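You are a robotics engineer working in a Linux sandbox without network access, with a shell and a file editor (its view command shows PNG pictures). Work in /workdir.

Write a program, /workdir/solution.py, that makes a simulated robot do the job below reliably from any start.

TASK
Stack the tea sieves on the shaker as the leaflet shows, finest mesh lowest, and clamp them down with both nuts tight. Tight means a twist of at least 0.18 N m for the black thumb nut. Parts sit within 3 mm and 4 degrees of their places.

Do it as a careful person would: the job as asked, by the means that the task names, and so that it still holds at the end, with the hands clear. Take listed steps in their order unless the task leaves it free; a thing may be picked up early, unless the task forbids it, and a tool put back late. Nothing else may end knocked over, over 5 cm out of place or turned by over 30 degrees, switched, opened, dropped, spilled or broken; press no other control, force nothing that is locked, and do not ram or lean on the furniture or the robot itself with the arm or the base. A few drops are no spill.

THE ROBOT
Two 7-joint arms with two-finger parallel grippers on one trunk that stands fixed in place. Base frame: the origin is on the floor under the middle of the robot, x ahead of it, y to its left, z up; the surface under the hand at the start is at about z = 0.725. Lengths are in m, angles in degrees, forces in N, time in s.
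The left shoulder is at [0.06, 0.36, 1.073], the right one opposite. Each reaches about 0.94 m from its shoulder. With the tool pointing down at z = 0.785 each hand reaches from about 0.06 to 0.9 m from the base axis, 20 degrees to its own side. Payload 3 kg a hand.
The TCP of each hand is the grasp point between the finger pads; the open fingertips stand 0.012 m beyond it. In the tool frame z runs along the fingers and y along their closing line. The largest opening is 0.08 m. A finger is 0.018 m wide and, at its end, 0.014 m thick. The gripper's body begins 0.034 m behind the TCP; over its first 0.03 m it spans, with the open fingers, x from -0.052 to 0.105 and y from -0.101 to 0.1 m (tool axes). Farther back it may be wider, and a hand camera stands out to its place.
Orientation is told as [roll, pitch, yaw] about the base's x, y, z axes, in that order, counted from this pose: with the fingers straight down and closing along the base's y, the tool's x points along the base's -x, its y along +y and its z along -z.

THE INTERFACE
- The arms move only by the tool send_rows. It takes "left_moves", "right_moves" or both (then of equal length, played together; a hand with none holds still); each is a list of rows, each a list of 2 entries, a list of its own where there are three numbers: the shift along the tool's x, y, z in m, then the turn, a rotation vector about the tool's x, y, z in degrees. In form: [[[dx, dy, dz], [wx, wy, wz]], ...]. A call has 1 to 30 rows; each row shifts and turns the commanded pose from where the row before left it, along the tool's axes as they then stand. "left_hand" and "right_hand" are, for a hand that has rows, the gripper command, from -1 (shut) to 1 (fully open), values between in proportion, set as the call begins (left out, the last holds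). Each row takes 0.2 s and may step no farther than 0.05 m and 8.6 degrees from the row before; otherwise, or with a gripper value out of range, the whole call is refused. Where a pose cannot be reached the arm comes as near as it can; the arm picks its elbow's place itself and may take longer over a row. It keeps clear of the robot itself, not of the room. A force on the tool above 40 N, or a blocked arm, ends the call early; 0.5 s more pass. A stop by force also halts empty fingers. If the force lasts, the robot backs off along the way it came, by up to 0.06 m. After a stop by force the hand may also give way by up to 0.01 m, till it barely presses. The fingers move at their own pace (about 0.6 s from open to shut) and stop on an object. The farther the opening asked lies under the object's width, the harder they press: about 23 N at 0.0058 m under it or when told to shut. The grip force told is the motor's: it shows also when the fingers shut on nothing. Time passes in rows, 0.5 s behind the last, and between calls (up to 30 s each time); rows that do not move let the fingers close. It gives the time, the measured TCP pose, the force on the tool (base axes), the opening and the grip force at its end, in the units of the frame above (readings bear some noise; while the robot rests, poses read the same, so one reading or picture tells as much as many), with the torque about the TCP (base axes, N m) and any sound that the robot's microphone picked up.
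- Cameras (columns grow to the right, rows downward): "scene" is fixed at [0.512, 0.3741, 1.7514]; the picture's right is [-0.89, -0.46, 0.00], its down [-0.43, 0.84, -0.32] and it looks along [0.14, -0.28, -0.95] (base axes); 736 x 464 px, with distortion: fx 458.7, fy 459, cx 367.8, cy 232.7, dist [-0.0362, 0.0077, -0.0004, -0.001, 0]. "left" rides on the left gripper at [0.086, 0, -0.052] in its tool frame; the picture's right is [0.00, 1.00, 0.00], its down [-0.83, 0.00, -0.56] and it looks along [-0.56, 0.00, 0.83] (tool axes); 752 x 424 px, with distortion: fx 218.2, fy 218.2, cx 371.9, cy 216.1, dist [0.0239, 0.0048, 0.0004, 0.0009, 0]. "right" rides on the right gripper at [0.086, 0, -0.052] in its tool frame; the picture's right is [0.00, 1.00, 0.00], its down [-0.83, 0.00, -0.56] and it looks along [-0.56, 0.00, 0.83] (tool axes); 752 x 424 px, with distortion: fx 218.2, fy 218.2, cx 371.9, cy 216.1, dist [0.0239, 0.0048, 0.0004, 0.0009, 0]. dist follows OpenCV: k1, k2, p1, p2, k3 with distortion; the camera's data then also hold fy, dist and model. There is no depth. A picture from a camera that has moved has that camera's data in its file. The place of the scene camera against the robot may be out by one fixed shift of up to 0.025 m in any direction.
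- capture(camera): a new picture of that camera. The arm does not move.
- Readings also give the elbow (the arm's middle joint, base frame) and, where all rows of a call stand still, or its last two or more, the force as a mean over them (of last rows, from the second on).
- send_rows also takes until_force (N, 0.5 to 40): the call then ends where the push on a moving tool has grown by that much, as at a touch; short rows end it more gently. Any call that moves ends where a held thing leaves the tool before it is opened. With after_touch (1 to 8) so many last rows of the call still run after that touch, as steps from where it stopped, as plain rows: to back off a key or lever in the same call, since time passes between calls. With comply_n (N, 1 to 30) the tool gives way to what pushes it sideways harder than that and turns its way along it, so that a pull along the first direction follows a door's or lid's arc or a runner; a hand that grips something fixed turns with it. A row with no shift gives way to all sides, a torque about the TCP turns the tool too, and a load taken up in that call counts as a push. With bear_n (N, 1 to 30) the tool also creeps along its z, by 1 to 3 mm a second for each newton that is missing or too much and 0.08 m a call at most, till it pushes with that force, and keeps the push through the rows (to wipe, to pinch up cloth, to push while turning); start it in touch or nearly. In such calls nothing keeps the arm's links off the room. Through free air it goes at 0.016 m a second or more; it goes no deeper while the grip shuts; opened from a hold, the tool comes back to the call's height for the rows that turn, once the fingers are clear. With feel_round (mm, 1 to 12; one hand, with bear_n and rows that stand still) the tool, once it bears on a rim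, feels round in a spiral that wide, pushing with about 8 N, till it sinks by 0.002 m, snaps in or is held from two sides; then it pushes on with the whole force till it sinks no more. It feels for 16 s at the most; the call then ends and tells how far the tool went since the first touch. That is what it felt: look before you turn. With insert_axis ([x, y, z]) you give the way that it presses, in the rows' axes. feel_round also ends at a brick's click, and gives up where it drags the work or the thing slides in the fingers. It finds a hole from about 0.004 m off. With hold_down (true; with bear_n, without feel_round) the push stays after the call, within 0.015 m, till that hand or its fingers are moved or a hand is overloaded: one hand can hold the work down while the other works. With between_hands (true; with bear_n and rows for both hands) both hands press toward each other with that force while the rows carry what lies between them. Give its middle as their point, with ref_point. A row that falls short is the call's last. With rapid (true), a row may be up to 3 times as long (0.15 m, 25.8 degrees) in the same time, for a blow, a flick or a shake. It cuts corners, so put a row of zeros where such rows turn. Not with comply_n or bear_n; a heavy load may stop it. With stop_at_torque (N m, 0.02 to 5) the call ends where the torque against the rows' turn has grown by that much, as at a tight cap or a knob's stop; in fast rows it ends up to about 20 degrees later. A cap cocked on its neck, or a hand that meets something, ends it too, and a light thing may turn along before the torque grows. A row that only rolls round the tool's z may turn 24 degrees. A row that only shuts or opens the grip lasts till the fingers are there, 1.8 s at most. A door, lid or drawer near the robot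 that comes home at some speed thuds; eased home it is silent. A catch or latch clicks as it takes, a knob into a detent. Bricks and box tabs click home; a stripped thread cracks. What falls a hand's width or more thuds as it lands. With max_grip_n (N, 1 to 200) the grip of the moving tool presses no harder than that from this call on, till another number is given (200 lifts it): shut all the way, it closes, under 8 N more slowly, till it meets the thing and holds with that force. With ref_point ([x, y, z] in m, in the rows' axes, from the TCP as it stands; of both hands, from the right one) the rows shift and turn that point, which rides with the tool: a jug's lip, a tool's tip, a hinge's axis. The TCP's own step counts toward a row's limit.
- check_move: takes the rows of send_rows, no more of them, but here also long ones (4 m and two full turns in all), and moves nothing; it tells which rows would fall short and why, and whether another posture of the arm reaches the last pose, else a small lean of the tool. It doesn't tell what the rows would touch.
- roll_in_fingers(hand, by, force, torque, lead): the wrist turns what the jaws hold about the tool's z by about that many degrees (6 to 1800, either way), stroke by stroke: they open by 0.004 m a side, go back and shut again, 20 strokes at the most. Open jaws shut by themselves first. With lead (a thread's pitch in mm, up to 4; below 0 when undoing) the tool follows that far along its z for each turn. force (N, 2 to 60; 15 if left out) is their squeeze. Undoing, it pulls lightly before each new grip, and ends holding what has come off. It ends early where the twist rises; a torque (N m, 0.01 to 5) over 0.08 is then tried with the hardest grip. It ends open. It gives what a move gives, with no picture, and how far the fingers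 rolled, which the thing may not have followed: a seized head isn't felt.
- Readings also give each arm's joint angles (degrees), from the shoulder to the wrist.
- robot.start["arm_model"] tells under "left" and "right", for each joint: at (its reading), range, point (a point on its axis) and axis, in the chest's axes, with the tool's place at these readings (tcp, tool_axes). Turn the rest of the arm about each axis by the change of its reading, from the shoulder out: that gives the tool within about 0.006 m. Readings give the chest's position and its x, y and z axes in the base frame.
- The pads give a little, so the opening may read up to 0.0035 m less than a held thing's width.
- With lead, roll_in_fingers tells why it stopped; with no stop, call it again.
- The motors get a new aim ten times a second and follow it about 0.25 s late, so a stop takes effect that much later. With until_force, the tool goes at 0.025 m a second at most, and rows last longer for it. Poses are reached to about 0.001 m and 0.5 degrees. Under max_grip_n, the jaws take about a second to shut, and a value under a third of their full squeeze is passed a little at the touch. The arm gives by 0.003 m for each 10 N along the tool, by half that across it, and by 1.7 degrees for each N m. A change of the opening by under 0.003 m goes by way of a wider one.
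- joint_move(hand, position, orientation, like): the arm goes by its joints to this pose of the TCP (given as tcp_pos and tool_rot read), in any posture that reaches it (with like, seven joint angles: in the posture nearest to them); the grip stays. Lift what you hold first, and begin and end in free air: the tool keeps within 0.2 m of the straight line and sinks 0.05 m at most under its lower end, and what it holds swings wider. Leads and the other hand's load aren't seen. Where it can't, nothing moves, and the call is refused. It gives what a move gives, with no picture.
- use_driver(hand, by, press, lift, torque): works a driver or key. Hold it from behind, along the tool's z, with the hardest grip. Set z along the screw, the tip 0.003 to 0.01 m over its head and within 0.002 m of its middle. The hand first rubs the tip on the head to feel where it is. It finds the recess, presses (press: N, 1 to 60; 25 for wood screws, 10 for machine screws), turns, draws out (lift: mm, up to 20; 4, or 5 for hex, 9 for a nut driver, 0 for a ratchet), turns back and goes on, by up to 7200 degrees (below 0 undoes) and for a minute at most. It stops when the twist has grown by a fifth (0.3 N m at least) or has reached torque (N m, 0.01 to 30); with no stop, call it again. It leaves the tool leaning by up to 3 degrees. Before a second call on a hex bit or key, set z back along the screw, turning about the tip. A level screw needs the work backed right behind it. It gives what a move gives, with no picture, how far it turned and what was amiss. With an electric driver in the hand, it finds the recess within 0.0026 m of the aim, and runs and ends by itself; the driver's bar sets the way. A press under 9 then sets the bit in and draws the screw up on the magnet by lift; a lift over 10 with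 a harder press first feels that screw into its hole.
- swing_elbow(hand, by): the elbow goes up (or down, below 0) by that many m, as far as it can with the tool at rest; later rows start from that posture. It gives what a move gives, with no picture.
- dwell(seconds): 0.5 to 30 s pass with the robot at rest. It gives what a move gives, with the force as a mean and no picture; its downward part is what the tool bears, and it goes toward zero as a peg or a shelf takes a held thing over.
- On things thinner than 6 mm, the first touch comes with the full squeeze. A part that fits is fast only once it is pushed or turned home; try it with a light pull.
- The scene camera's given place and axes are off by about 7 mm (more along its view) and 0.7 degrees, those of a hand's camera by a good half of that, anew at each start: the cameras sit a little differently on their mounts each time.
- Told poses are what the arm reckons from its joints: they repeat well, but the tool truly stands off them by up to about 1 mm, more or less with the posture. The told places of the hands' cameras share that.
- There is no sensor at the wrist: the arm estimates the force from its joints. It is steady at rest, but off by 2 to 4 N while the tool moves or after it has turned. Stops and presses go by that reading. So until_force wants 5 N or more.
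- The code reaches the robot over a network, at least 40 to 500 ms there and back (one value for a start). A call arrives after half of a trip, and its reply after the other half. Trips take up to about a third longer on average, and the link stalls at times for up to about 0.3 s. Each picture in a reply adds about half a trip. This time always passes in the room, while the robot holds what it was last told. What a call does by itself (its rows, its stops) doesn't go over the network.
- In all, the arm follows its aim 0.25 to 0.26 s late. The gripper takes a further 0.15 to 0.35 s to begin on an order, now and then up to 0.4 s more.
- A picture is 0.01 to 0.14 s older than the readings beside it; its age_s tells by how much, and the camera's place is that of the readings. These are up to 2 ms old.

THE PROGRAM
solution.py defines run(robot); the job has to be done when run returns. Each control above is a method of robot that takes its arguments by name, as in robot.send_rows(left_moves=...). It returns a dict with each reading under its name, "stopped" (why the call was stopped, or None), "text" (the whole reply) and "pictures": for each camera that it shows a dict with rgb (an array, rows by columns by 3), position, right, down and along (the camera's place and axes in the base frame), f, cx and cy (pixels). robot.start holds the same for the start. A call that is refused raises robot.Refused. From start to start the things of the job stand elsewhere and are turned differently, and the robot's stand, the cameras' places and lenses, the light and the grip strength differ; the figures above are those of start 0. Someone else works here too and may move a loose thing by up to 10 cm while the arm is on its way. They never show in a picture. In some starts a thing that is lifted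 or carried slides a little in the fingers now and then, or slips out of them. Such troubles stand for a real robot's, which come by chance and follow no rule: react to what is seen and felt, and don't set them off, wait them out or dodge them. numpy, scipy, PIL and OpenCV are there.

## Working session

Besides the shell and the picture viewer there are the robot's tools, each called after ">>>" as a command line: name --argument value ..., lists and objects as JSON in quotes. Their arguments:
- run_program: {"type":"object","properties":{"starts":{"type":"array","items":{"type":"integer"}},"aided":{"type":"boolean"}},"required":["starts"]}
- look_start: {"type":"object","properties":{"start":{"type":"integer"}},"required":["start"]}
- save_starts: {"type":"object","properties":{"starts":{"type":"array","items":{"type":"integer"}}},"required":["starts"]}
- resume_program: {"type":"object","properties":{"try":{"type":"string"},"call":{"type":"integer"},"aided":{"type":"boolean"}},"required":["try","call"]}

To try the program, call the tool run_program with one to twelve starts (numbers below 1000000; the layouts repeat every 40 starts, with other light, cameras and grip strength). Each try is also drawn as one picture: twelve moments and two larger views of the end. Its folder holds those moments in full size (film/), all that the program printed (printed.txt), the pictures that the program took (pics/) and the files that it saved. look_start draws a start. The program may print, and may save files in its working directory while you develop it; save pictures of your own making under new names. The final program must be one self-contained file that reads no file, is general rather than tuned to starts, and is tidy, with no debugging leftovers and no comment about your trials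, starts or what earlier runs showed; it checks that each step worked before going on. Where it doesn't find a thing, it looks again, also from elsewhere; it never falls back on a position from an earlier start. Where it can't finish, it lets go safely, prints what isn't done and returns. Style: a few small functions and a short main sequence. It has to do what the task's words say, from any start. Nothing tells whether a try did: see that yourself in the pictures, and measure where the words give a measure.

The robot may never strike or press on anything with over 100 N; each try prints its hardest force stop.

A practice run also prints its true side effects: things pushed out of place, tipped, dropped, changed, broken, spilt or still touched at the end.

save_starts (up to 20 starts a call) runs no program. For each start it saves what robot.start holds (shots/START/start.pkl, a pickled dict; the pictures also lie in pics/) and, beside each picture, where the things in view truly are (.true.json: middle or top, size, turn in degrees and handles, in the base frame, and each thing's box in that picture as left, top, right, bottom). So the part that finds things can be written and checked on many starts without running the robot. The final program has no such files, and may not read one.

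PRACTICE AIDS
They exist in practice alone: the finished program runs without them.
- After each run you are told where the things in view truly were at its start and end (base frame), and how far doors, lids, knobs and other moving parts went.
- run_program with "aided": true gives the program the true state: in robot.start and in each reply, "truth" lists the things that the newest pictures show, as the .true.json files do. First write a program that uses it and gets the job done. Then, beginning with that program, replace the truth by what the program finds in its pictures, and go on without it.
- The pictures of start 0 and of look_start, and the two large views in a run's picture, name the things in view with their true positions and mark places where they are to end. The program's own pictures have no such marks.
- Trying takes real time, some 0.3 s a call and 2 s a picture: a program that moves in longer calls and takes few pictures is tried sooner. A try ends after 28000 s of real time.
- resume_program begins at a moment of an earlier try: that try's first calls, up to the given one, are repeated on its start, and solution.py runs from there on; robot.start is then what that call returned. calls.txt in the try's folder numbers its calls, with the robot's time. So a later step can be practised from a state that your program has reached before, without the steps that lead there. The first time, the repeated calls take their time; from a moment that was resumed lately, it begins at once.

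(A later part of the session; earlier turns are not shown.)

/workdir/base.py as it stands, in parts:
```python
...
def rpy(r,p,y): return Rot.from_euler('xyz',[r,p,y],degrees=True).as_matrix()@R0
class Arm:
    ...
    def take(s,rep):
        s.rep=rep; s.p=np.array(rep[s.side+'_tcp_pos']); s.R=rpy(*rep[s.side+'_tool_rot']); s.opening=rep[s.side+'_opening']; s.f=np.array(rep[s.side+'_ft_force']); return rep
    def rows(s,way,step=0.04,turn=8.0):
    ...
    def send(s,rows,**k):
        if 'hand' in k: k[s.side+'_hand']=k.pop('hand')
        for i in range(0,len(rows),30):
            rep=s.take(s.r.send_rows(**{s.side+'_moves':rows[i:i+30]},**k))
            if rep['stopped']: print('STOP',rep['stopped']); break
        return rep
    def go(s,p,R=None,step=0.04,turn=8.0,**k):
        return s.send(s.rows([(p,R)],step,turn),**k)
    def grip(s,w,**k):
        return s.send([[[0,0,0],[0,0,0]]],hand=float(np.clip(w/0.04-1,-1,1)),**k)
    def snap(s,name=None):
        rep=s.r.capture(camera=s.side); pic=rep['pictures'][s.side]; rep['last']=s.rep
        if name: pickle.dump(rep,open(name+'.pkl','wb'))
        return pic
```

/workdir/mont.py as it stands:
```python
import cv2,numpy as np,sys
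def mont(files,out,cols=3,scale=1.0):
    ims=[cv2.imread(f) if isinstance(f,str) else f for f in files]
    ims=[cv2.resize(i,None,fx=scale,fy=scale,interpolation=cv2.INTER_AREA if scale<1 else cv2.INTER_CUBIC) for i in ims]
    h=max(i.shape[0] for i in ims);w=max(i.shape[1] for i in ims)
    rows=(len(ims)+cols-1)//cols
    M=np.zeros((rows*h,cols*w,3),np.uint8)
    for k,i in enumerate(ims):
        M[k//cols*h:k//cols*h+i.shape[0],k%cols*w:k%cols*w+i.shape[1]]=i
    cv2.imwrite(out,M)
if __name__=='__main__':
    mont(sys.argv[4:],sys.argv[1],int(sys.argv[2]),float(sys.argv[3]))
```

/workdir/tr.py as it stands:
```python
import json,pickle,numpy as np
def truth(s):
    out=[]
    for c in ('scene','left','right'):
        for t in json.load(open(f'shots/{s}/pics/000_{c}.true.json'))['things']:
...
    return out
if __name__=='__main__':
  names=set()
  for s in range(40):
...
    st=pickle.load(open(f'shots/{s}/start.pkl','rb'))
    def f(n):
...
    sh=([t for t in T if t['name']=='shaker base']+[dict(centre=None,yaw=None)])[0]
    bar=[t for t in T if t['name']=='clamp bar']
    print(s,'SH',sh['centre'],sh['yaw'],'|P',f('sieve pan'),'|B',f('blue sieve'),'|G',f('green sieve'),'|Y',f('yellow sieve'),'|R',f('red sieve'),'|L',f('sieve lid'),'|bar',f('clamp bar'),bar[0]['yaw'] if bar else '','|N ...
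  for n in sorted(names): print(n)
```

```bash
cd /workdir; sed -n 195,204p runs/011_start6/calls.txt; cat > solution.py <<'E'
import sys; sys.path.insert(0,'/workdir')
from base import *
Z=[[0,0,0],[0,0,0]]
def run(robot):
    if 'left_tcp_pos' not in robot.start: robot.start=robot.dwell(seconds=0.5)
    L=Arm(robot,'left'); Rr=Arm(robot,'right')
    def tr(A,name): return [(t['centre'],t['yaw'],t['tilt'],t['foot_top_z']) for t in robot.capture(camera=A.side)['truth'] if t['name'] in name]
    N=('black thumb nut','clamp bar')
    A=L; t0=time.time()
    def st(s): print(s,'t %.1f real %.0f'%(A.rep['t'],time.time()-t0),A.p,A.rep['left_tool_rot'],A.opening,A.f,A.rep['left_ft_torque'],A.rep['left_joint angles'],A.rep['left_elbow'])
    def lean(yaw,th): return Rot.from_euler('z',yaw,degrees=True).as_matrix()@rpy(0,th,0)
    st('0'); A.go(A.p+[0,0,.05]); A.go([.672,.212,1.03],lean(90,20),hand=.25); st('over')
    A.take(robot.swing_elbow(hand='left',by=.3)); st('swung')
    g=np.array([.672,.212,.749]); A.go(g+[0,0,.03],lean(90,20)); st('low'); A.go(g,lean(90,20),step=.02); A.grip(0); st('nut2')
    A.go([.672,.212,1.02],lean(90,20)); print(tr(A,N)); A.go([.6,-.036,1.02],lean(0,20)); 
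    for i in range(2): A.go([.6,-.036,.996],lean(0,20),step=.01)
    st('hover'); print(tr(A,N)); A.snap('e0')
    A.go([.6,-.036,.975],lean(0,20),step=.002,until_force=5); st('touch'); print(tr(A,N))
    z=A.p[2]
    def turn(a,b,z,**k):
        n=int(np.ceil(abs(a-b)/8.4)); return A.send([Z]+A.rows([([.6,-.036,A.p[2]+(z-A.p[2])*i/n],lean(a+(b-a)*i/n,20)) for i in range(1,n+1)],turn=8.6),**k)
    turn(0,-140,z)
    for i in range(9):
        turn(-140,60,z,hand=.05); z-=.00125*200/360
        turn(60,-140,z,hand=-1,stop_at_torque=.4); st('in'); 
        if i%2==0: print(tr(A,N))
    turn(-140,60,z,hand=.05)
E
```

```text
195 279.4 s roll_in_fingers
196 279.5 s capture
197 280.3 s send_rows
198 280.4 s capture
199 345.4 s roll_in_fingers
200 345.5 s capture
201 346.3 s send_rows
202 346.4 s capture
203 411.0 s roll_in_fingers
204 411.1 s capture
```

>>> resume_program --try "runs/011_start6" --call 199 --aided true

```text
start 6: the program ran to its end; ended at 485 s after 44 calls; force stops 0; side effects: none; picture: runs/013_start6/film.png
truly, at the start (base frame, m): sieve pan middle [0.475, -0.27, 0.752], turned -90.0 degrees; blue sieve middle [0.62, -0.27, 0.752], turned -90.0 degrees; green sieve middle [0.64, 0.361, 0.752], turned -63.0 degrees; yellow sieve middle [0.444, 0.383, 0.752], turned -122.0 degrees; red sieve middle [0.62, -0.14, 0.752], turned -90.0 degrees; sieve lid middle [0.475, -0.135, 0.747], turned -90.0 degrees; clamp bar middle [0.379, -0.159, 0.73], turned -88.0 degrees; black thumb nut middle [0.461, 0.215, 0.741], turned -123.0 degrees; black thumb nut middle [0.672, 0.212, 0.741], turned -167.0 degrees; shaker base middle [0.6, 0.04, 0.854], turned -90.0 degrees; sieve set board middle [0.55, 0.04, 0.729], turned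 -90.0 degrees; folded teal t-shirt middle [0.574, -0.519, 0.754], turned -89.0 degrees; folded teal t-shirt middle [0.591, -0.514, 0.734], turned -91.0 degrees; sieve leaflet middle [0.877, 0.108, 0.858], turned -98.0 degrees
truly, at the end (base frame, m): sieve pan middle [0.6, 0.039, 0.788], turned -90.0 degrees; blue sieve middle [0.599, 0.04, 0.818], turned -90.0 degrees; green sieve middle [0.599, 0.04, 0.848], turned -64.0 degrees; yellow sieve middle [0.6, 0.04, 0.878], turned -123.0 degrees; red sieve middle [0.6, 0.04, 0.908], turned -90.0 degrees; sieve lid middle [0.6, 0.041, 0.933], turned -89.0 degrees; clamp bar middle [0.599, 0.041, 0.953], turned -90.0 degrees; black thumb nut middle [0.6, 0.116, 0.966], turned -148.0 degrees; black thumb nut middle [0.672, 0.212, 0.741], turned -167.0 degrees; shaker base middle [0.6, 0.04, 0.854], turned -90.0 degrees; sieve set board middle [0.55, 0.04, 0.729], turned -90.0 degrees; sieve leaflet middle [0.877, 0.108, 0.858], turned -98.0 degrees; folded teal t-shirt middle [0.574, -0.519, 0.754], turned -89.0 degrees; folded teal t-shirt middle [0.591, -0.514, 0.734], turned -91.0 degrees
90.0, 0, [0.948, 0.958]), ([0.6, 0.116, 0.966], -148.0, 0, [0.958, 0.974]), ([0.672, 0.212, 0.741], -167.0, 0, [0.733, 0.749])]
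in t 379.0 real 43 [ 0.5994 -0.036   1.0029] [-0.1, 20.0, -140.1] 0.0 [-3.6  2.4  3.3] [0.2, -0.07, -0.29] [-15.5, 59.2, 82.6, 94.1, -77.6, 90.1, -64.5] [0.349, 0.3549, 1.2261]
[([0.599, 0.041, 0.953], -90.0, 0, [0.948, 0.958]), ([0.6, 0.116, 0.966], -148.0, 0, [0.958, 0.974]), ([0.672, 0.212, 0.741], -167.0, 0, [0.733, 0.749])]
in t 391.4 real 55 [ 0.5996 -0.0363  1.0037] [0.0, 20.0, -140.2] 0.0 [-4.9  0.8  2.7] [0.07, -0.41, -0.25] [-15.2, 57.6, 81.2, 94.1, -76.1, 88.7, -64.8] [0.3452, 0.3531, 1.2322]
in t 403.7 real 66 [ 0.6    -0.0358  1.0034] [-0.3, 20.4, -140.5] 0.0 [-2.1  0.7  2.7] [0.11, -0.25, -0.23] [-14.6, 56.2, 79.8, 94.0, -75.0, 87.9, -65.3] [0.3421, 0.3499, 1.2369]
[([0.599, 0.041, 0.953], -90.0, 0, [0.948, 0.958]), ([0.6, 0.116, 0.966], -148.0, 0, [0.958, 0.974]), ([0.672, 0.212, 0.741], -167.0, 0, [0.733, 0.749])]
in t 416.3 real 79 [ 0.5994 -0.0371  1.0009] [-0.5, 19.8, -140.6] 0.0 [-4.9  3.   1.3] [0.02, -0.4, -0.46] [-14.3, 55.8, 79.1, 93.8, -74.0, 87.2, -65.6] [0.3419, 0.3481, 1.2379]
in t 428.6 real 90 [ 0.5994 -0.0364  1.0012] [0.0, 19.9, -140.5] 0.0 [-3.6  2.1  3.9] [0.06, -0.19, -0.27] [-14.6, 54.9, 78.6, 94.4, -73.5, 86.1, -65.5] [0.34, 0.349, 1.2411]
[([0.599, 0.041, 0.953], -90.0, 0, [0.948, 0.958]), ([0.6, 0.116, 0.966], -148.0, 0, [0.958, 0.974]), ([0.672, 0.212, 0.741], -167.0, 0, [0.733, 0.749])]
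in t 441.2 real 101 [ 0.6003 -0.0358  1.0007] [0.0, 19.9, -140.3] 0.0 [-2.4  1.7  2.5] [-0.02, -0.13, -0.15] [-14.5, 54.2, 77.8, 94.4, -72.8, 85.4, -65.6] [0.3381, 0.3479, 1.2439]
in t 453.8 real 111 [ 0.599  -0.0362  1.0016] [0.1, 20.3, -140.6] 0.0 [-3.3  1.5  1.9] [-0.05, -0.11, -0.34] [-14.3, 52.9, 76.9, 94.9, -72.0, 84.4, -65.8] [0.3349, 0.3471, 1.2489]
[([0.599, 0.041, 0.953], -90.0, 0, [0.948, 0.958]), ([0.6, 0.116, 0.966], -148.0, 0, [0.958, 0.974]), ([0.672, 0.212, 0.741], -167.0, 0, [0.733, 0.749])]
in t 466.2 real 123 [ 0.5996 -0.0363  0.9986] [-0.3, 20.2, -140.5] 0.0 [-2.9 -0.1  3.2] [0.29, -0.05, -0.29] [-13.7, 53.1, 76.4, 94.4, -71.8, 84.7, -65.8] [0.336, 0.3451, 1.247]
in t 478.7 real 133 [ 0.5997 -0.0358  0.9986] [0.1, 20.0, -140.0] 0.0 [-4.5  2.3  1.6] [-0.03, -0.17, -0.22] [-14.2, 53.9, 77.2, 94.5, -72.5, 85.0, -65.2] [0.338, 0.348, 1.245]
[([0.599, 0.041, 0.953], -90.0, 0, [0.948, 0.958]), ([0.6, 0.116, 0.966], -148.0, 0, [0.958, 0.974]), ([0.672, 0.212, 0.741], -167.0, 0, [0.733, 0.749])]
```

```bash
cd /workdir; head -22 runs/013_start6/printed.txt; tail -3 runs/013_start6/calls.txt
```

```text
0 t 344.6 real 0 [0.6004 0.1165 0.9744] [0.4, 0.7, 139.6] 0.0471 [-1.4  0.7  0.4] [0.03, -0.03, -0.07] [-7.2, 15.9, 32.8, 115.9, -10.3, 50.5, -189.3] [0.217, 0.3351, 1.3579]
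over t 347.9 real 4 [0.6625 0.1992 1.03  ] [1.1, 17.6, 97.2] 0.0502 [-1.   0.5  0.3] [0.23, 0.02, -0.1] [-50.2, 98.7, 112.2, 104.0, -83.4, 98.8, -208.7] [0.3219, 0.5548, 1.0559]
swung t 348.8 real 4 [0.6624 0.1982 1.0295] [1.1, 17.4, 97.3] 0.0502 [-2.1  1.5  0.9] [0.09, 0.06, -0.17] [-50.1, 98.6, 112.2, 103.9, -83.4, 98.9, -208.6] [0.322, 0.5539, 1.0569]
low t 349.6 real 6 [0.6614 0.1982 1.0183] [1.1, 17.4, 97.3] 0.0502 [-0.7  1.2  0.2] [0.06, -0.2, -0.08] [-50.8, 99.2, 111.0, 104.9, -84.1, 98.0, -208.6] [0.3197, 0.5571, 1.051]
nut2 t 351.9 real 9 [0.6599 0.198  0.9991] [1.1, 17.4, 97.3] 0.0 [-0.9  0.9  1.3] [0.07, -0.09, -0.14] [-52.4, 98.8, 108.1, 106.3, -83.9, 95.1, -208.9] [0.3149, 0.5631, 1.05]
[([0.599, 0.041, 0.953], -90.0, 0, [0.948, 0.958]), ([0.6, 0.116, 0.966], -148.0, 0, [0.958, 0.974]), ([0.672, 0.212, 0.741], -167.0, 0, [0.733, 0.749])]
hover t 355.0 real 14 [0.6583 0.195  1.0016] [1.6, 17.5, 97.4] 0.0 [-1.7  0.1  1.5] [0.29, -0.23, -0.09] [-52.1, 98.5, 108.2, 106.1, -83.2, 95.2, -208.5] [0.3163, 0.5611, 1.052]
[([0.599, 0.041, 0.953], -90.0, 0, [0.948, 0.958]), ([0.6, 0.116, 0.966], -148.0, 0, [0.958, 0.974]), ([0.672, 0.212, 0.741], -167.0, 0, [0.733, 0.749])]
touch t 361.9 real 24 [0.6473 0.1723 1.0047] [1.9, 17.5, 94.7] 0.0 [0.  1.9 0.6] [-0.22, -0.1, -0.07] [-50.1, 98.3, 108.4, 106.5, -82.5, 95.6, -208.7] [0.3229, 0.5528, 1.053]
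[([0.599, 0.041, 0.953], -90.0, 0, [0.948, 0.958]), ([0.6, 0.116, 0.966], -148.0, 0, [0.958, 0.974]), ([0.672, 0.212, 0.741], -167.0, 0, [0.733, 0.749])]
in t 379.0 real 43 [ 0.5994 -0.036   1.0029] [-0.1, 20.0, -140.1] 0.0 [-3.6  2.4  3.3] [0.2, -0.07, -0.29] [-15.5, 59.2, 82.6, 94.1, -77.6, 90.1, -64.5] [0.349, 0.3549, 1.2261]
[([0.599, 0.041, 0.953], -90.0, 0, [0.948, 0.958]), ([0.6, 0.116, 0.966], -148.0, 0, [0.958, 0.974]), ([0.672, 0.212, 0.741], -167.0, 0, [0.733, 0.749])]
in t 391.4 real 55 [ 0.5996 -0.0363  1.0037] [0.0, 20.0, -140.2] 0.0 [-4.9  0.8  2.7] [0.07, -0.41, -0.25] [-15.2, 57.6, 81.2, 94.1, -76.1, 88.7, -64.8] [0.3452, 0.3531, 1.2322]
in t 403.7 real 66 [ 0.6    -0.0358  1.0034] [-0.3, 20.4, -140.5] 0.0 [-2.1  0.7  2.7] [0.11, -0.25, -0.23] [-14.6, 56.2, 79.8, 94.0, -75.0, 87.9, -65.3] [0.3421, 0.3499, 1.2369]
[([0.599, 0.041, 0.953], -90.0, 0, [0.948, 0.958]), ([0.6, 0.116, 0.966], -148.0, 0, [0.958, 0.974]), ([0.672, 0.212, 0.741], -167.0, 0, [0.733, 0.749])]
in t 416.3 real 79 [ 0.5994 -0.0371  1.0009] [-0.5, 19.8, -140.6] 0.0 [-4.9  3.   1.3] [0.02, -0.4, -0.46] [-14.3, 55.8, 79.1, 93.8, -74.0, 87.2, -65.6] [0.3419, 0.3481, 1.2379]
in t 428.6 real 90 [ 0.5994 -0.0364  1.0012] [0.0, 19.9, -140.5] 0.0 [-3.6  2.1  3.9] [0.06, -0.19, -0.27] [-14.6, 54.9, 78.6, 94.4, -73.5, 86.1, -65.5] [0.34, 0.349, 1.2411]
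[([0.599, 0.041, 0.953], -90.0, 0, [0.948, 0.958]), ([0.6, 0.116, 0.966], -148.0, 0, [0.958, 0.974]), ([0.672, 0.212, 0.741], -167.0, 0, [0.733, 0.749])]
in t 441.2 real 101 [ 0.6003 -0.0358  1.0007] [0.0, 19.9, -140.3] 0.0 [-2.4  1.7  2.5] [-0.02, -0.13, -0.15] [-14.5, 54.2, 77.8, 94.4, -72.8, 85.4, -65.6] [0.3381, 0.3479, 1.2439]
in t 453.8 real 111 [ 0.599  -0.0362  1.0016] [0.1, 20.3, -140.6] 0.0 [-3.3  1.5  1.9] [-0.05, -0.11, -0.34] [-14.3, 52.9, 76.9, 94.9, -72.0, 84.4, -65.8] [0.3349, 0.3471, 1.2489]
[([0.599, 0.041, 0.953], -90.0, 0, [0.948, 0.958]), ([0.6, 0.116, 0.966], -148.0, 0, [0.958, 0.974]), ([0.672, 0.212, 0.741], -167.0, 0, [0.733, 0.749])]
in t 466.2 real 123 [ 0.5996 -0.0363  0.9986] [-0.3, 20.2, -140.5] 0.0 [-2.9 -0.1  3.2] [0.29, -0.05, -0.29] [-13.7, 53.1, 76.4, 94.4, -71.8, 84.7, -65.8] [0.336, 0.3451, 1.247]
241 478.7 s send_rows
242 478.8 s capture
243 484.9 s send_rows
```

```bash
cd /workdir; python3 - <<'E'
from tr import *
for s in range(40):
    T=truth(s); d={t['name']:t for t in T}
    sh=np.array(d['shaker base']['centre']) if 'shaker base' in d else np.array(d['sieve set board']['centre'])+[.05,0,0] if 'sieve set board' in d else None
    if sh is None: print(s,'none'); continue
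    r=lambda t:(np.array(t['centre'])-sh)[:2].round(3).tolist()
    print(s,sh[:2],'leaf',(r(d['sieve leaflet']),d['sieve leaflet']['yaw']) if 'sieve leaflet' in d else None,'G',r(d['green sieve']),'N',[r(t) for t in T if 'nut' in t['name']],'bar',r(d['clamp bar']))
E
python3 - <<'E'
import cv2
from mont import mont
mont([f'shots/{s}/pics/000_scene.png' for s in (24,26,28,29,30,17)],'v/a.png',3,.9)
E
```

```text
0 [0.8  0.04] leaf None G [0.056, 0.282] N [[-0.18, 0.421], [-0.214, 0.247]] bar [-0.164, 0.048]
1 [ 0.6  -0.06] leaf ([0.289, -0.003], -99.0) G [0.12, 0.302] N [[0.112, 0.19], [-0.025, 0.448]] bar [-0.205, 0.027]
2 [0.75 0.04] leaf None G [0.005, 0.374] N [[0.037, 0.135], [-0.123, 0.212]] bar [-0.174, 0.066]
3 [0.65 0.09] leaf None G [0.018, 0.385] N [[-0.211, 0.011], [-0.19, 0.163]] bar [-0.135, 0.0]
4 [ 0.75 -0.06] leaf None G [0.112, 0.305] N [[0.071, 0.186], [-0.045, 0.142]] bar [-0.224, -0.18]
5 [0.6  0.24] leaf None G [0.074, 0.373] N [[0.028, 0.215], [0.107, 0.038]] bar [-0.179, 0.018]
6 [0.6  0.04] leaf ([0.277, 0.068], -98.0) G [0.04, 0.321] N [[-0.139, 0.175], [0.072, 0.172]] bar [-0.221, -0.199]
7 [ 0.7  -0.06] leaf ([0.267, 0.036], -86.0) G [0.044, 0.209] N [[-0.158, -0.06], [-0.101, -0.075]] bar [-0.159, 0.063]
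8 [ 0.75 -0.06] leaf None G [0.11, 0.34] N [[-0.21, -0.08], [0.058, 0.177]] bar [-0.181, 0.062]
9 [0.75 0.09] leaf None G [0.02, 0.385] N [[0.097, 0.28], [-0.021, 0.138]] bar [-0.168, 0.033]
10 [ 0.7  -0.06] leaf None G [0.004, 0.398] N [[-0.213, -0.042], [-0.018, 0.222]] bar [-0.169, 0.154]
11 none
12 [ 0.5  -0.06] leaf ([0.271, 0.021], -96.0) G [-0.003, 0.319] N [[0.111, 0.289], [0.036, 0.208]] bar [-0.147, 0.069]
13 [ 0.7  -0.01] leaf None G [0.057, 0.291] N [[0.031, 0.186], [-0.199, 0.168]] bar [-0.137, 0.031]
14 [ 0.8  -0.06] leaf None G [0.005, 0.4] N [[-0.17, -0.088], [-0.211, 0.252]] bar [-0.226, 0.122]
15 [ 0.75 -0.11] leaf None G [0.103, 0.308] N [[-0.112, 0.236], [0.005, 0.158]] bar [-0.174, -0.009]
16 [0.7  0.04] leaf None G [0.107, 0.32] N [[-0.096, 0.225], [-0.182, 0.136]] bar [-0.229, -0.014]
17 [ 0.5  -0.06] leaf ([0.288, -0.037], -92.0) G [0.051, 0.336] N [[0.009, 0.24], [0.111, 0.131]] bar [-0.135, 0.0]
18 [0.7  0.04] leaf None G [0.112, 0.316] N [[-0.233, 0.278], [-0.221, 0.199]] bar [-0.048, 0.155]
19 [ 0.65 -0.01] leaf ([0.236, -0.036], -95.0) G [0.092, 0.376] N [[-0.185, -0.015], [-0.112, 0.286]] bar [-0.135, 0.0]
20 [ 0.8  -0.06] leaf None G [-0.03, 0.38] N [[-0.222, 0.194], [-0.236, -0.035]] bar [-0.087, 0.179]
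21 [ 0.65 -0.01] leaf None G [0.036, 0.331] N [[-0.155, 0.228], [0.041, 0.215]] bar [-0.207, 0.086]
22 [ 0.65 -0.01] leaf ([0.238, -0.086], -95.0) G [0.034, 0.408] N [[-0.215, -0.081], [-0.171, 0.137]] bar [-0.107, 0.033]
23 [ 0.75 -0.11] leaf None G [0.032, 0.355] N [[-0.117, 0.296], [-0.234, 0.135]] bar [-0.135, 0.0]
24 [0.75 0.04] leaf None G [0.05, 0.402] N [[0.179, 0.277], [-0.189, 0.008]] bar [-0.057, 0.219]
25 [ 0.55 -0.01] leaf ([0.293, -0.015], -80.0) G [0.105, 0.32] N [[0.0, 0.457], [0.11, 0.133]] bar [-0.183, 0.011]
26 [0.65 0.19] leaf None G [0.089, 0.341] N [[-0.234, 0.028], [0.112, -0.051]] bar [-0.135, 0.0]
27 [ 0.7  -0.11] leaf ([0.264, 0.128], -87.0) G [0.051, 0.251] N [[-0.208, -0.137], [-0.213, 0.072]] bar [-0.135, 0.0]
28 [0.55 0.19] leaf ([0.258, 0.073], -90.0) G [-0.013, 0.17] N [[-0.209, -0.03], [0.108, -0.017]] bar [-0.218, 0.19]
29 [ 0.8  -0.11] leaf None G [0.092, 0.365] N [[0.056, 0.16], [-0.036, 0.153]] bar [-0.037, 0.241]
30 [0.55 0.19] leaf ([0.274, 0.052], -93.0) G [0.047, 0.345] N [[-0.025, 0.186], [0.11, -0.044]] bar [-0.135, 0.0]
31 [ 0.75 -0.01] leaf None G [0.022, 0.408] N [[-0.209, 0.157], [0.045, 0.228]] bar [-0.147, 0.013]
32 [ 0.55 -0.01] leaf ([0.278, -0.082], -107.0) G [0.077, 0.387] N [[-0.146, 0.001], [0.112, 0.262]] bar [-0.211, 0.104]
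33 [ 0.75 -0.11] leaf None G [0.036, 0.289] N [[0.032, 0.139], [-0.227, -0.001]] bar [-0.128, 0.125]
34 [0.75 0.04] leaf None G [0.084, 0.322] N [[-0.133, 0.12], [-0.083, 0.178]] bar [-0.217, 0.126]
35 [ 0.65 -0.06] leaf None G [0.087, 0.291] N [[-0.198, -0.019], [-0.087, 0.163]] bar [-0.135, 0.0]
36 [0.8  0.04] leaf None G [0.011, 0.28] N [[-0.158, 0.207], [-0.112, 0.023]] bar [-0.229, -0.017]
37 [ 0.8  -0.01] leaf None G [0.046, 0.275] N [[-0.171, 0.153], [-0.08, 0.194]] bar [-0.182, 0.023]
38 [ 0.55 -0.01] leaf ([0.234, -0.079], -85.0) G [0.113, 0.308] N [[-0.229, 0.245], [-0.115, 0.075]] bar [-0.178, 0.067]
39 [ 0.75 -0.01] leaf None G [0.087, 0.371] N [[-0.195, 0.195], [-0.039, 0.211]] bar [-0.128, 0.086]
```

View /workdir/v/a.png

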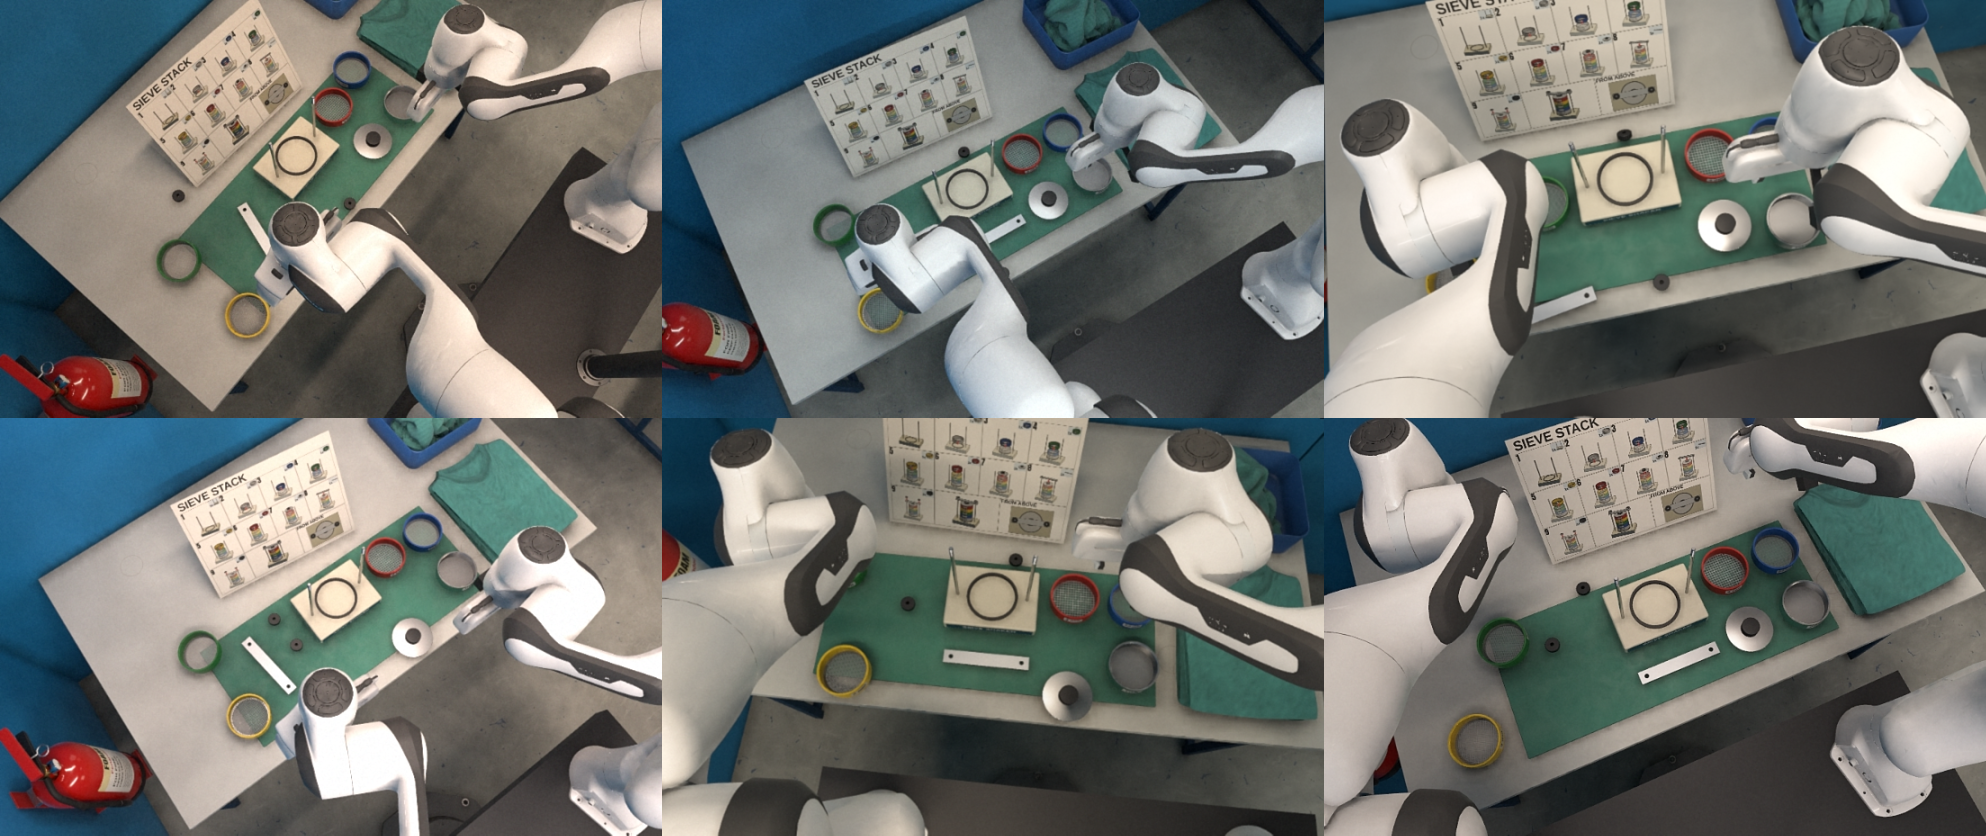

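```bash
cd /workdir && ls && cat base.py && cat vis.py && cat tr.py && cat mont.py
```

```text
__pycache__
base.py
cal1.py
corr6.npy
meas.py
meas2.py
mont.py
pics
runs
shots
solution.py
start0
tr.py
v
vis.py
import numpy as np, cv2, pickle, os, time
from scipy.spatial.transform import Rotation as Rot
R0=np.diag([-1.,1,-1])
def rpy(r,p,y): return Rot.from_euler('xyz',[r,p,y],degrees=True).as_matrix()@R0
class Arm:
    def __init__(s,robot,side):
        s.r=robot; s.side=side; s.take(robot.start)
    def take(s,rep):
        s.rep=rep; s.p=np.array(rep[s.side+'_tcp_pos']); s.R=rpy(*rep[s.side+'_tool_rot']); s.opening=rep[s.side+'_opening']; s.f=np.array(rep[s.side+'_ft_force']); return rep
    def rows(s,way,step=0.04,turn=8.0):
        p,R=s.p,s.R; out=[]
        for q,Q in way:
            q=np.array(q,float); Q=R if Q is None else Q
            w=Rot.from_matrix(R.T@Q).as_rotvec()
            n=max(1,int(np.ceil(max(np.linalg.norm(q-p)/step,np.degrees(np.linalg.norm(w))/turn))))
            d=(q-p)/n; dR=Rot.from_rotvec(w/n).as_matrix()
            for i in range(n):
                out.append([(R.T@d).tolist(),np.degrees(w/n).tolist()]); R=R@dR
            p=q
        return out
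    def send(s,rows,**k):
        if 'hand' in k: k[s.side+'_hand']=k.pop('hand')
        for i in range(0,len(rows),30):
            rep=s.take(s.r.send_rows(**{s.side+'_moves':rows[i:i+30]},**k))
            if rep['stopped']: print('STOP',rep['stopped']); break
        return rep
    def go(s,p,R=None,step=0.04,turn=8.0,**k):
        return s.send(s.rows([(p,R)],step,turn),**k)
    def grip(s,w,**k):
        return s.send([[[0,0,0],[0,0,0]]],hand=float(np.clip(w/0.04-1,-1,1)),**k)
    def snap(s,name=None):
        rep=s.r.capture(camera=s.side); pic=rep['pictures'][s.side]; rep['last']=s.rep
        if name: pickle.dump(rep,open(name+'.pkl','wb'))
        return pic
import numpy as np, cv2, pickle, glob
from scipy.spatial.transform import Rotation as Rot
from scipy.optimize import least_squares
from scipy.ndimage import map_coordinates
class View:
    def __init__(s,pic,corr=np.zeros(6)):
        s.pic=pic; s.rgb=pic['rgb'].astype(np.float32); s.corr=np.array(corr,float)
        A=np.array([pic['right'],pic['down'],pic['along']]).T
        u,_,vt=np.linalg.svd(A); s.A0=u@vt; s.c0=np.array(pic['position'])
        s.gray=s.rgb.mean(2)
    def pose(s,corr=None):
        corr=s.corr if corr is None else corr
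        return s.c0+s.A0@corr[:3], s.A0@Rot.from_rotvec(corr[3:6]).as_matrix()
    def proj(s,P,corr=None):
        c,A=s.pose(corr); q=(np.atleast_2d(P)-c)@A
        x,y=q[:,0]/q[:,2],q[:,1]/q[:,2]; r2=x*x+y*y; k1,k2,p1,p2,k3=s.pic['dist']
        k=1+r2*(k1+r2*(k2+r2*k3))
        return np.stack([s.pic['f']*(x*k+2*p1*x*y+p2*(r2+2*x*x))+s.pic['cx']-.5, s.pic['fy']*(y*k+p1*(r2+2*y*y)+2*p2*x*y)+s.pic['cy']-.5],1)
    def ray(s,uv):
        p=s.pic; K=np.array([[p['f'],0,p['cx']-.5],[0,p['fy'],p['cy']-.5],[0,0,1]])
        q=cv2.undistortPointsIter(np.array(uv,float).reshape(-1,1,2),K,np.array(p['dist'],float),None,None,(3,20,1e-6))[:,0]
        c,A=s.pose(); return c,np.c_[q,np.ones(len(q))]@A.T
    def onz(s,uv,z):
        c,d=s.ray(uv); return c+d*((z-c[2])/d[:,2:3])
def circ(r,z,n=72):
    a=np.arange(n)*2*np.pi/n; u=np.c_[np.cos(a),np.sin(a),0*a]
    return r*u+[0,0,z],u
def draw(v,Ps,box=None,k=4,g=0.7,flip=True):
    uv=[v.proj(P) for P in Ps]; al=np.vstack(uv)
    if box is None: box=np.r_[al.min(0)-15,al.max(0)+15]
    x0,y0,x1,y1=np.clip(np.round(box),0,[750,422,752,424]).astype(int)
    im=(255*(v.rgb[y0:y1,x0:x1,::-1]/255)**g).astype(np.uint8); im=cv2.resize(im,None,fx=k,fy=k,interpolation=cv2.INTER_CUBIC)
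    for j,q in enumerate(uv):
        for x,y in q:
            if abs(x)<5000 and abs(y)<5000: cv2.circle(im,(int(round((x-x0+.5)*k-.5)),int(round((y-y0+.5)*k-.5))),1,[(0,0,255),(255,0,255),(255,255,0),(0,255,255),(255,0,0)][j%5],-1)
    return im[::-1,::-1].copy() if flip else im

R0=np.diag([-1.,1,-1])
MOUNT=np.array([[0,1,0],[-.8273,0,-.5618],[-.5618,0,.8273]]).T
def load(f,side='left',tool=True):
    r=pickle.load(open(f,'rb')); v=View(r['pictures'][side]); st=r['last']
    v.R=Rot.from_euler('xyz',st[side+'_tool_rot'],degrees=True).as_matrix()@R0; v.p=np.array(st[side+'_tcp_pos'])
    if tool: v.c0=v.p+v.R@[.086,0,-.052]; v.A0=v.R@MOUNT
    return v
import json,pickle,numpy as np
def truth(s):
    out=[]
    for c in ('scene','left','right'):
        for t in json.load(open(f'shots/{s}/pics/000_{c}.true.json'))['things']:
            if not any(o['name']==t['name'] and o.get('centre')==t.get('centre') for o in out): out.append(t)
    return out
if __name__=='__main__':
  names=set()
  for s in range(40):
    T=truth(s); names|={(t['name'],tuple(t.get('size',()))) for t in T}
    st=pickle.load(open(f'shots/{s}/start.pkl','rb'))
    def f(n):
        return ' '.join('%.2f,%.2f%s'%(t['centre'][0],t['centre'][1],('/t%d'%t['tilt'] if t.get('tilt') else '')) for t in T if t['name']==n)
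    sh=([t for t in T if t['name']=='shaker base']+[dict(centre=None,yaw=None)])[0]
    bar=[t for t in T if t['name']=='clamp bar']
    print(s,'SH',sh['centre'],sh['yaw'],'|P',f('sieve pan'),'|B',f('blue sieve'),'|G',f('green sieve'),'|Y',f('yellow sieve'),'|R',f('red sieve'),'|L',f('sieve lid'),'|bar',f('clamp bar'),bar[0]['yaw'] if bar else '','|N',f('black thumb nut'))
  for n in sorted(names): print(n)
import cv2,numpy as np,sys
def mont(files,out,cols=3,scale=1.0):
    ims=[cv2.imread(f) if isinstance(f,str) else f for f in files]
    ims=[cv2.resize(i,None,fx=scale,fy=scale,interpolation=cv2.INTER_AREA if scale<1 else cv2.INTER_CUBIC) for i in ims]
    h=max(i.shape[0] for i in ims);w=max(i.shape[1] for i in ims)
    rows=(len(ims)+cols-1)//cols
    M=np.zeros((rows*h,cols*w,3),np.uint8)
    for k,i in enumerate(ims):
        M[k//cols*h:k//cols*h+i.shape[0],k%cols*w:k%cols*w+i.shape[1]]=i
    cv2.imwrite(out,M)
if __name__=='__main__':
    mont(sys.argv[4:],sys.argv[1],int(sys.argv[2]),float(sys.argv[3]))
```

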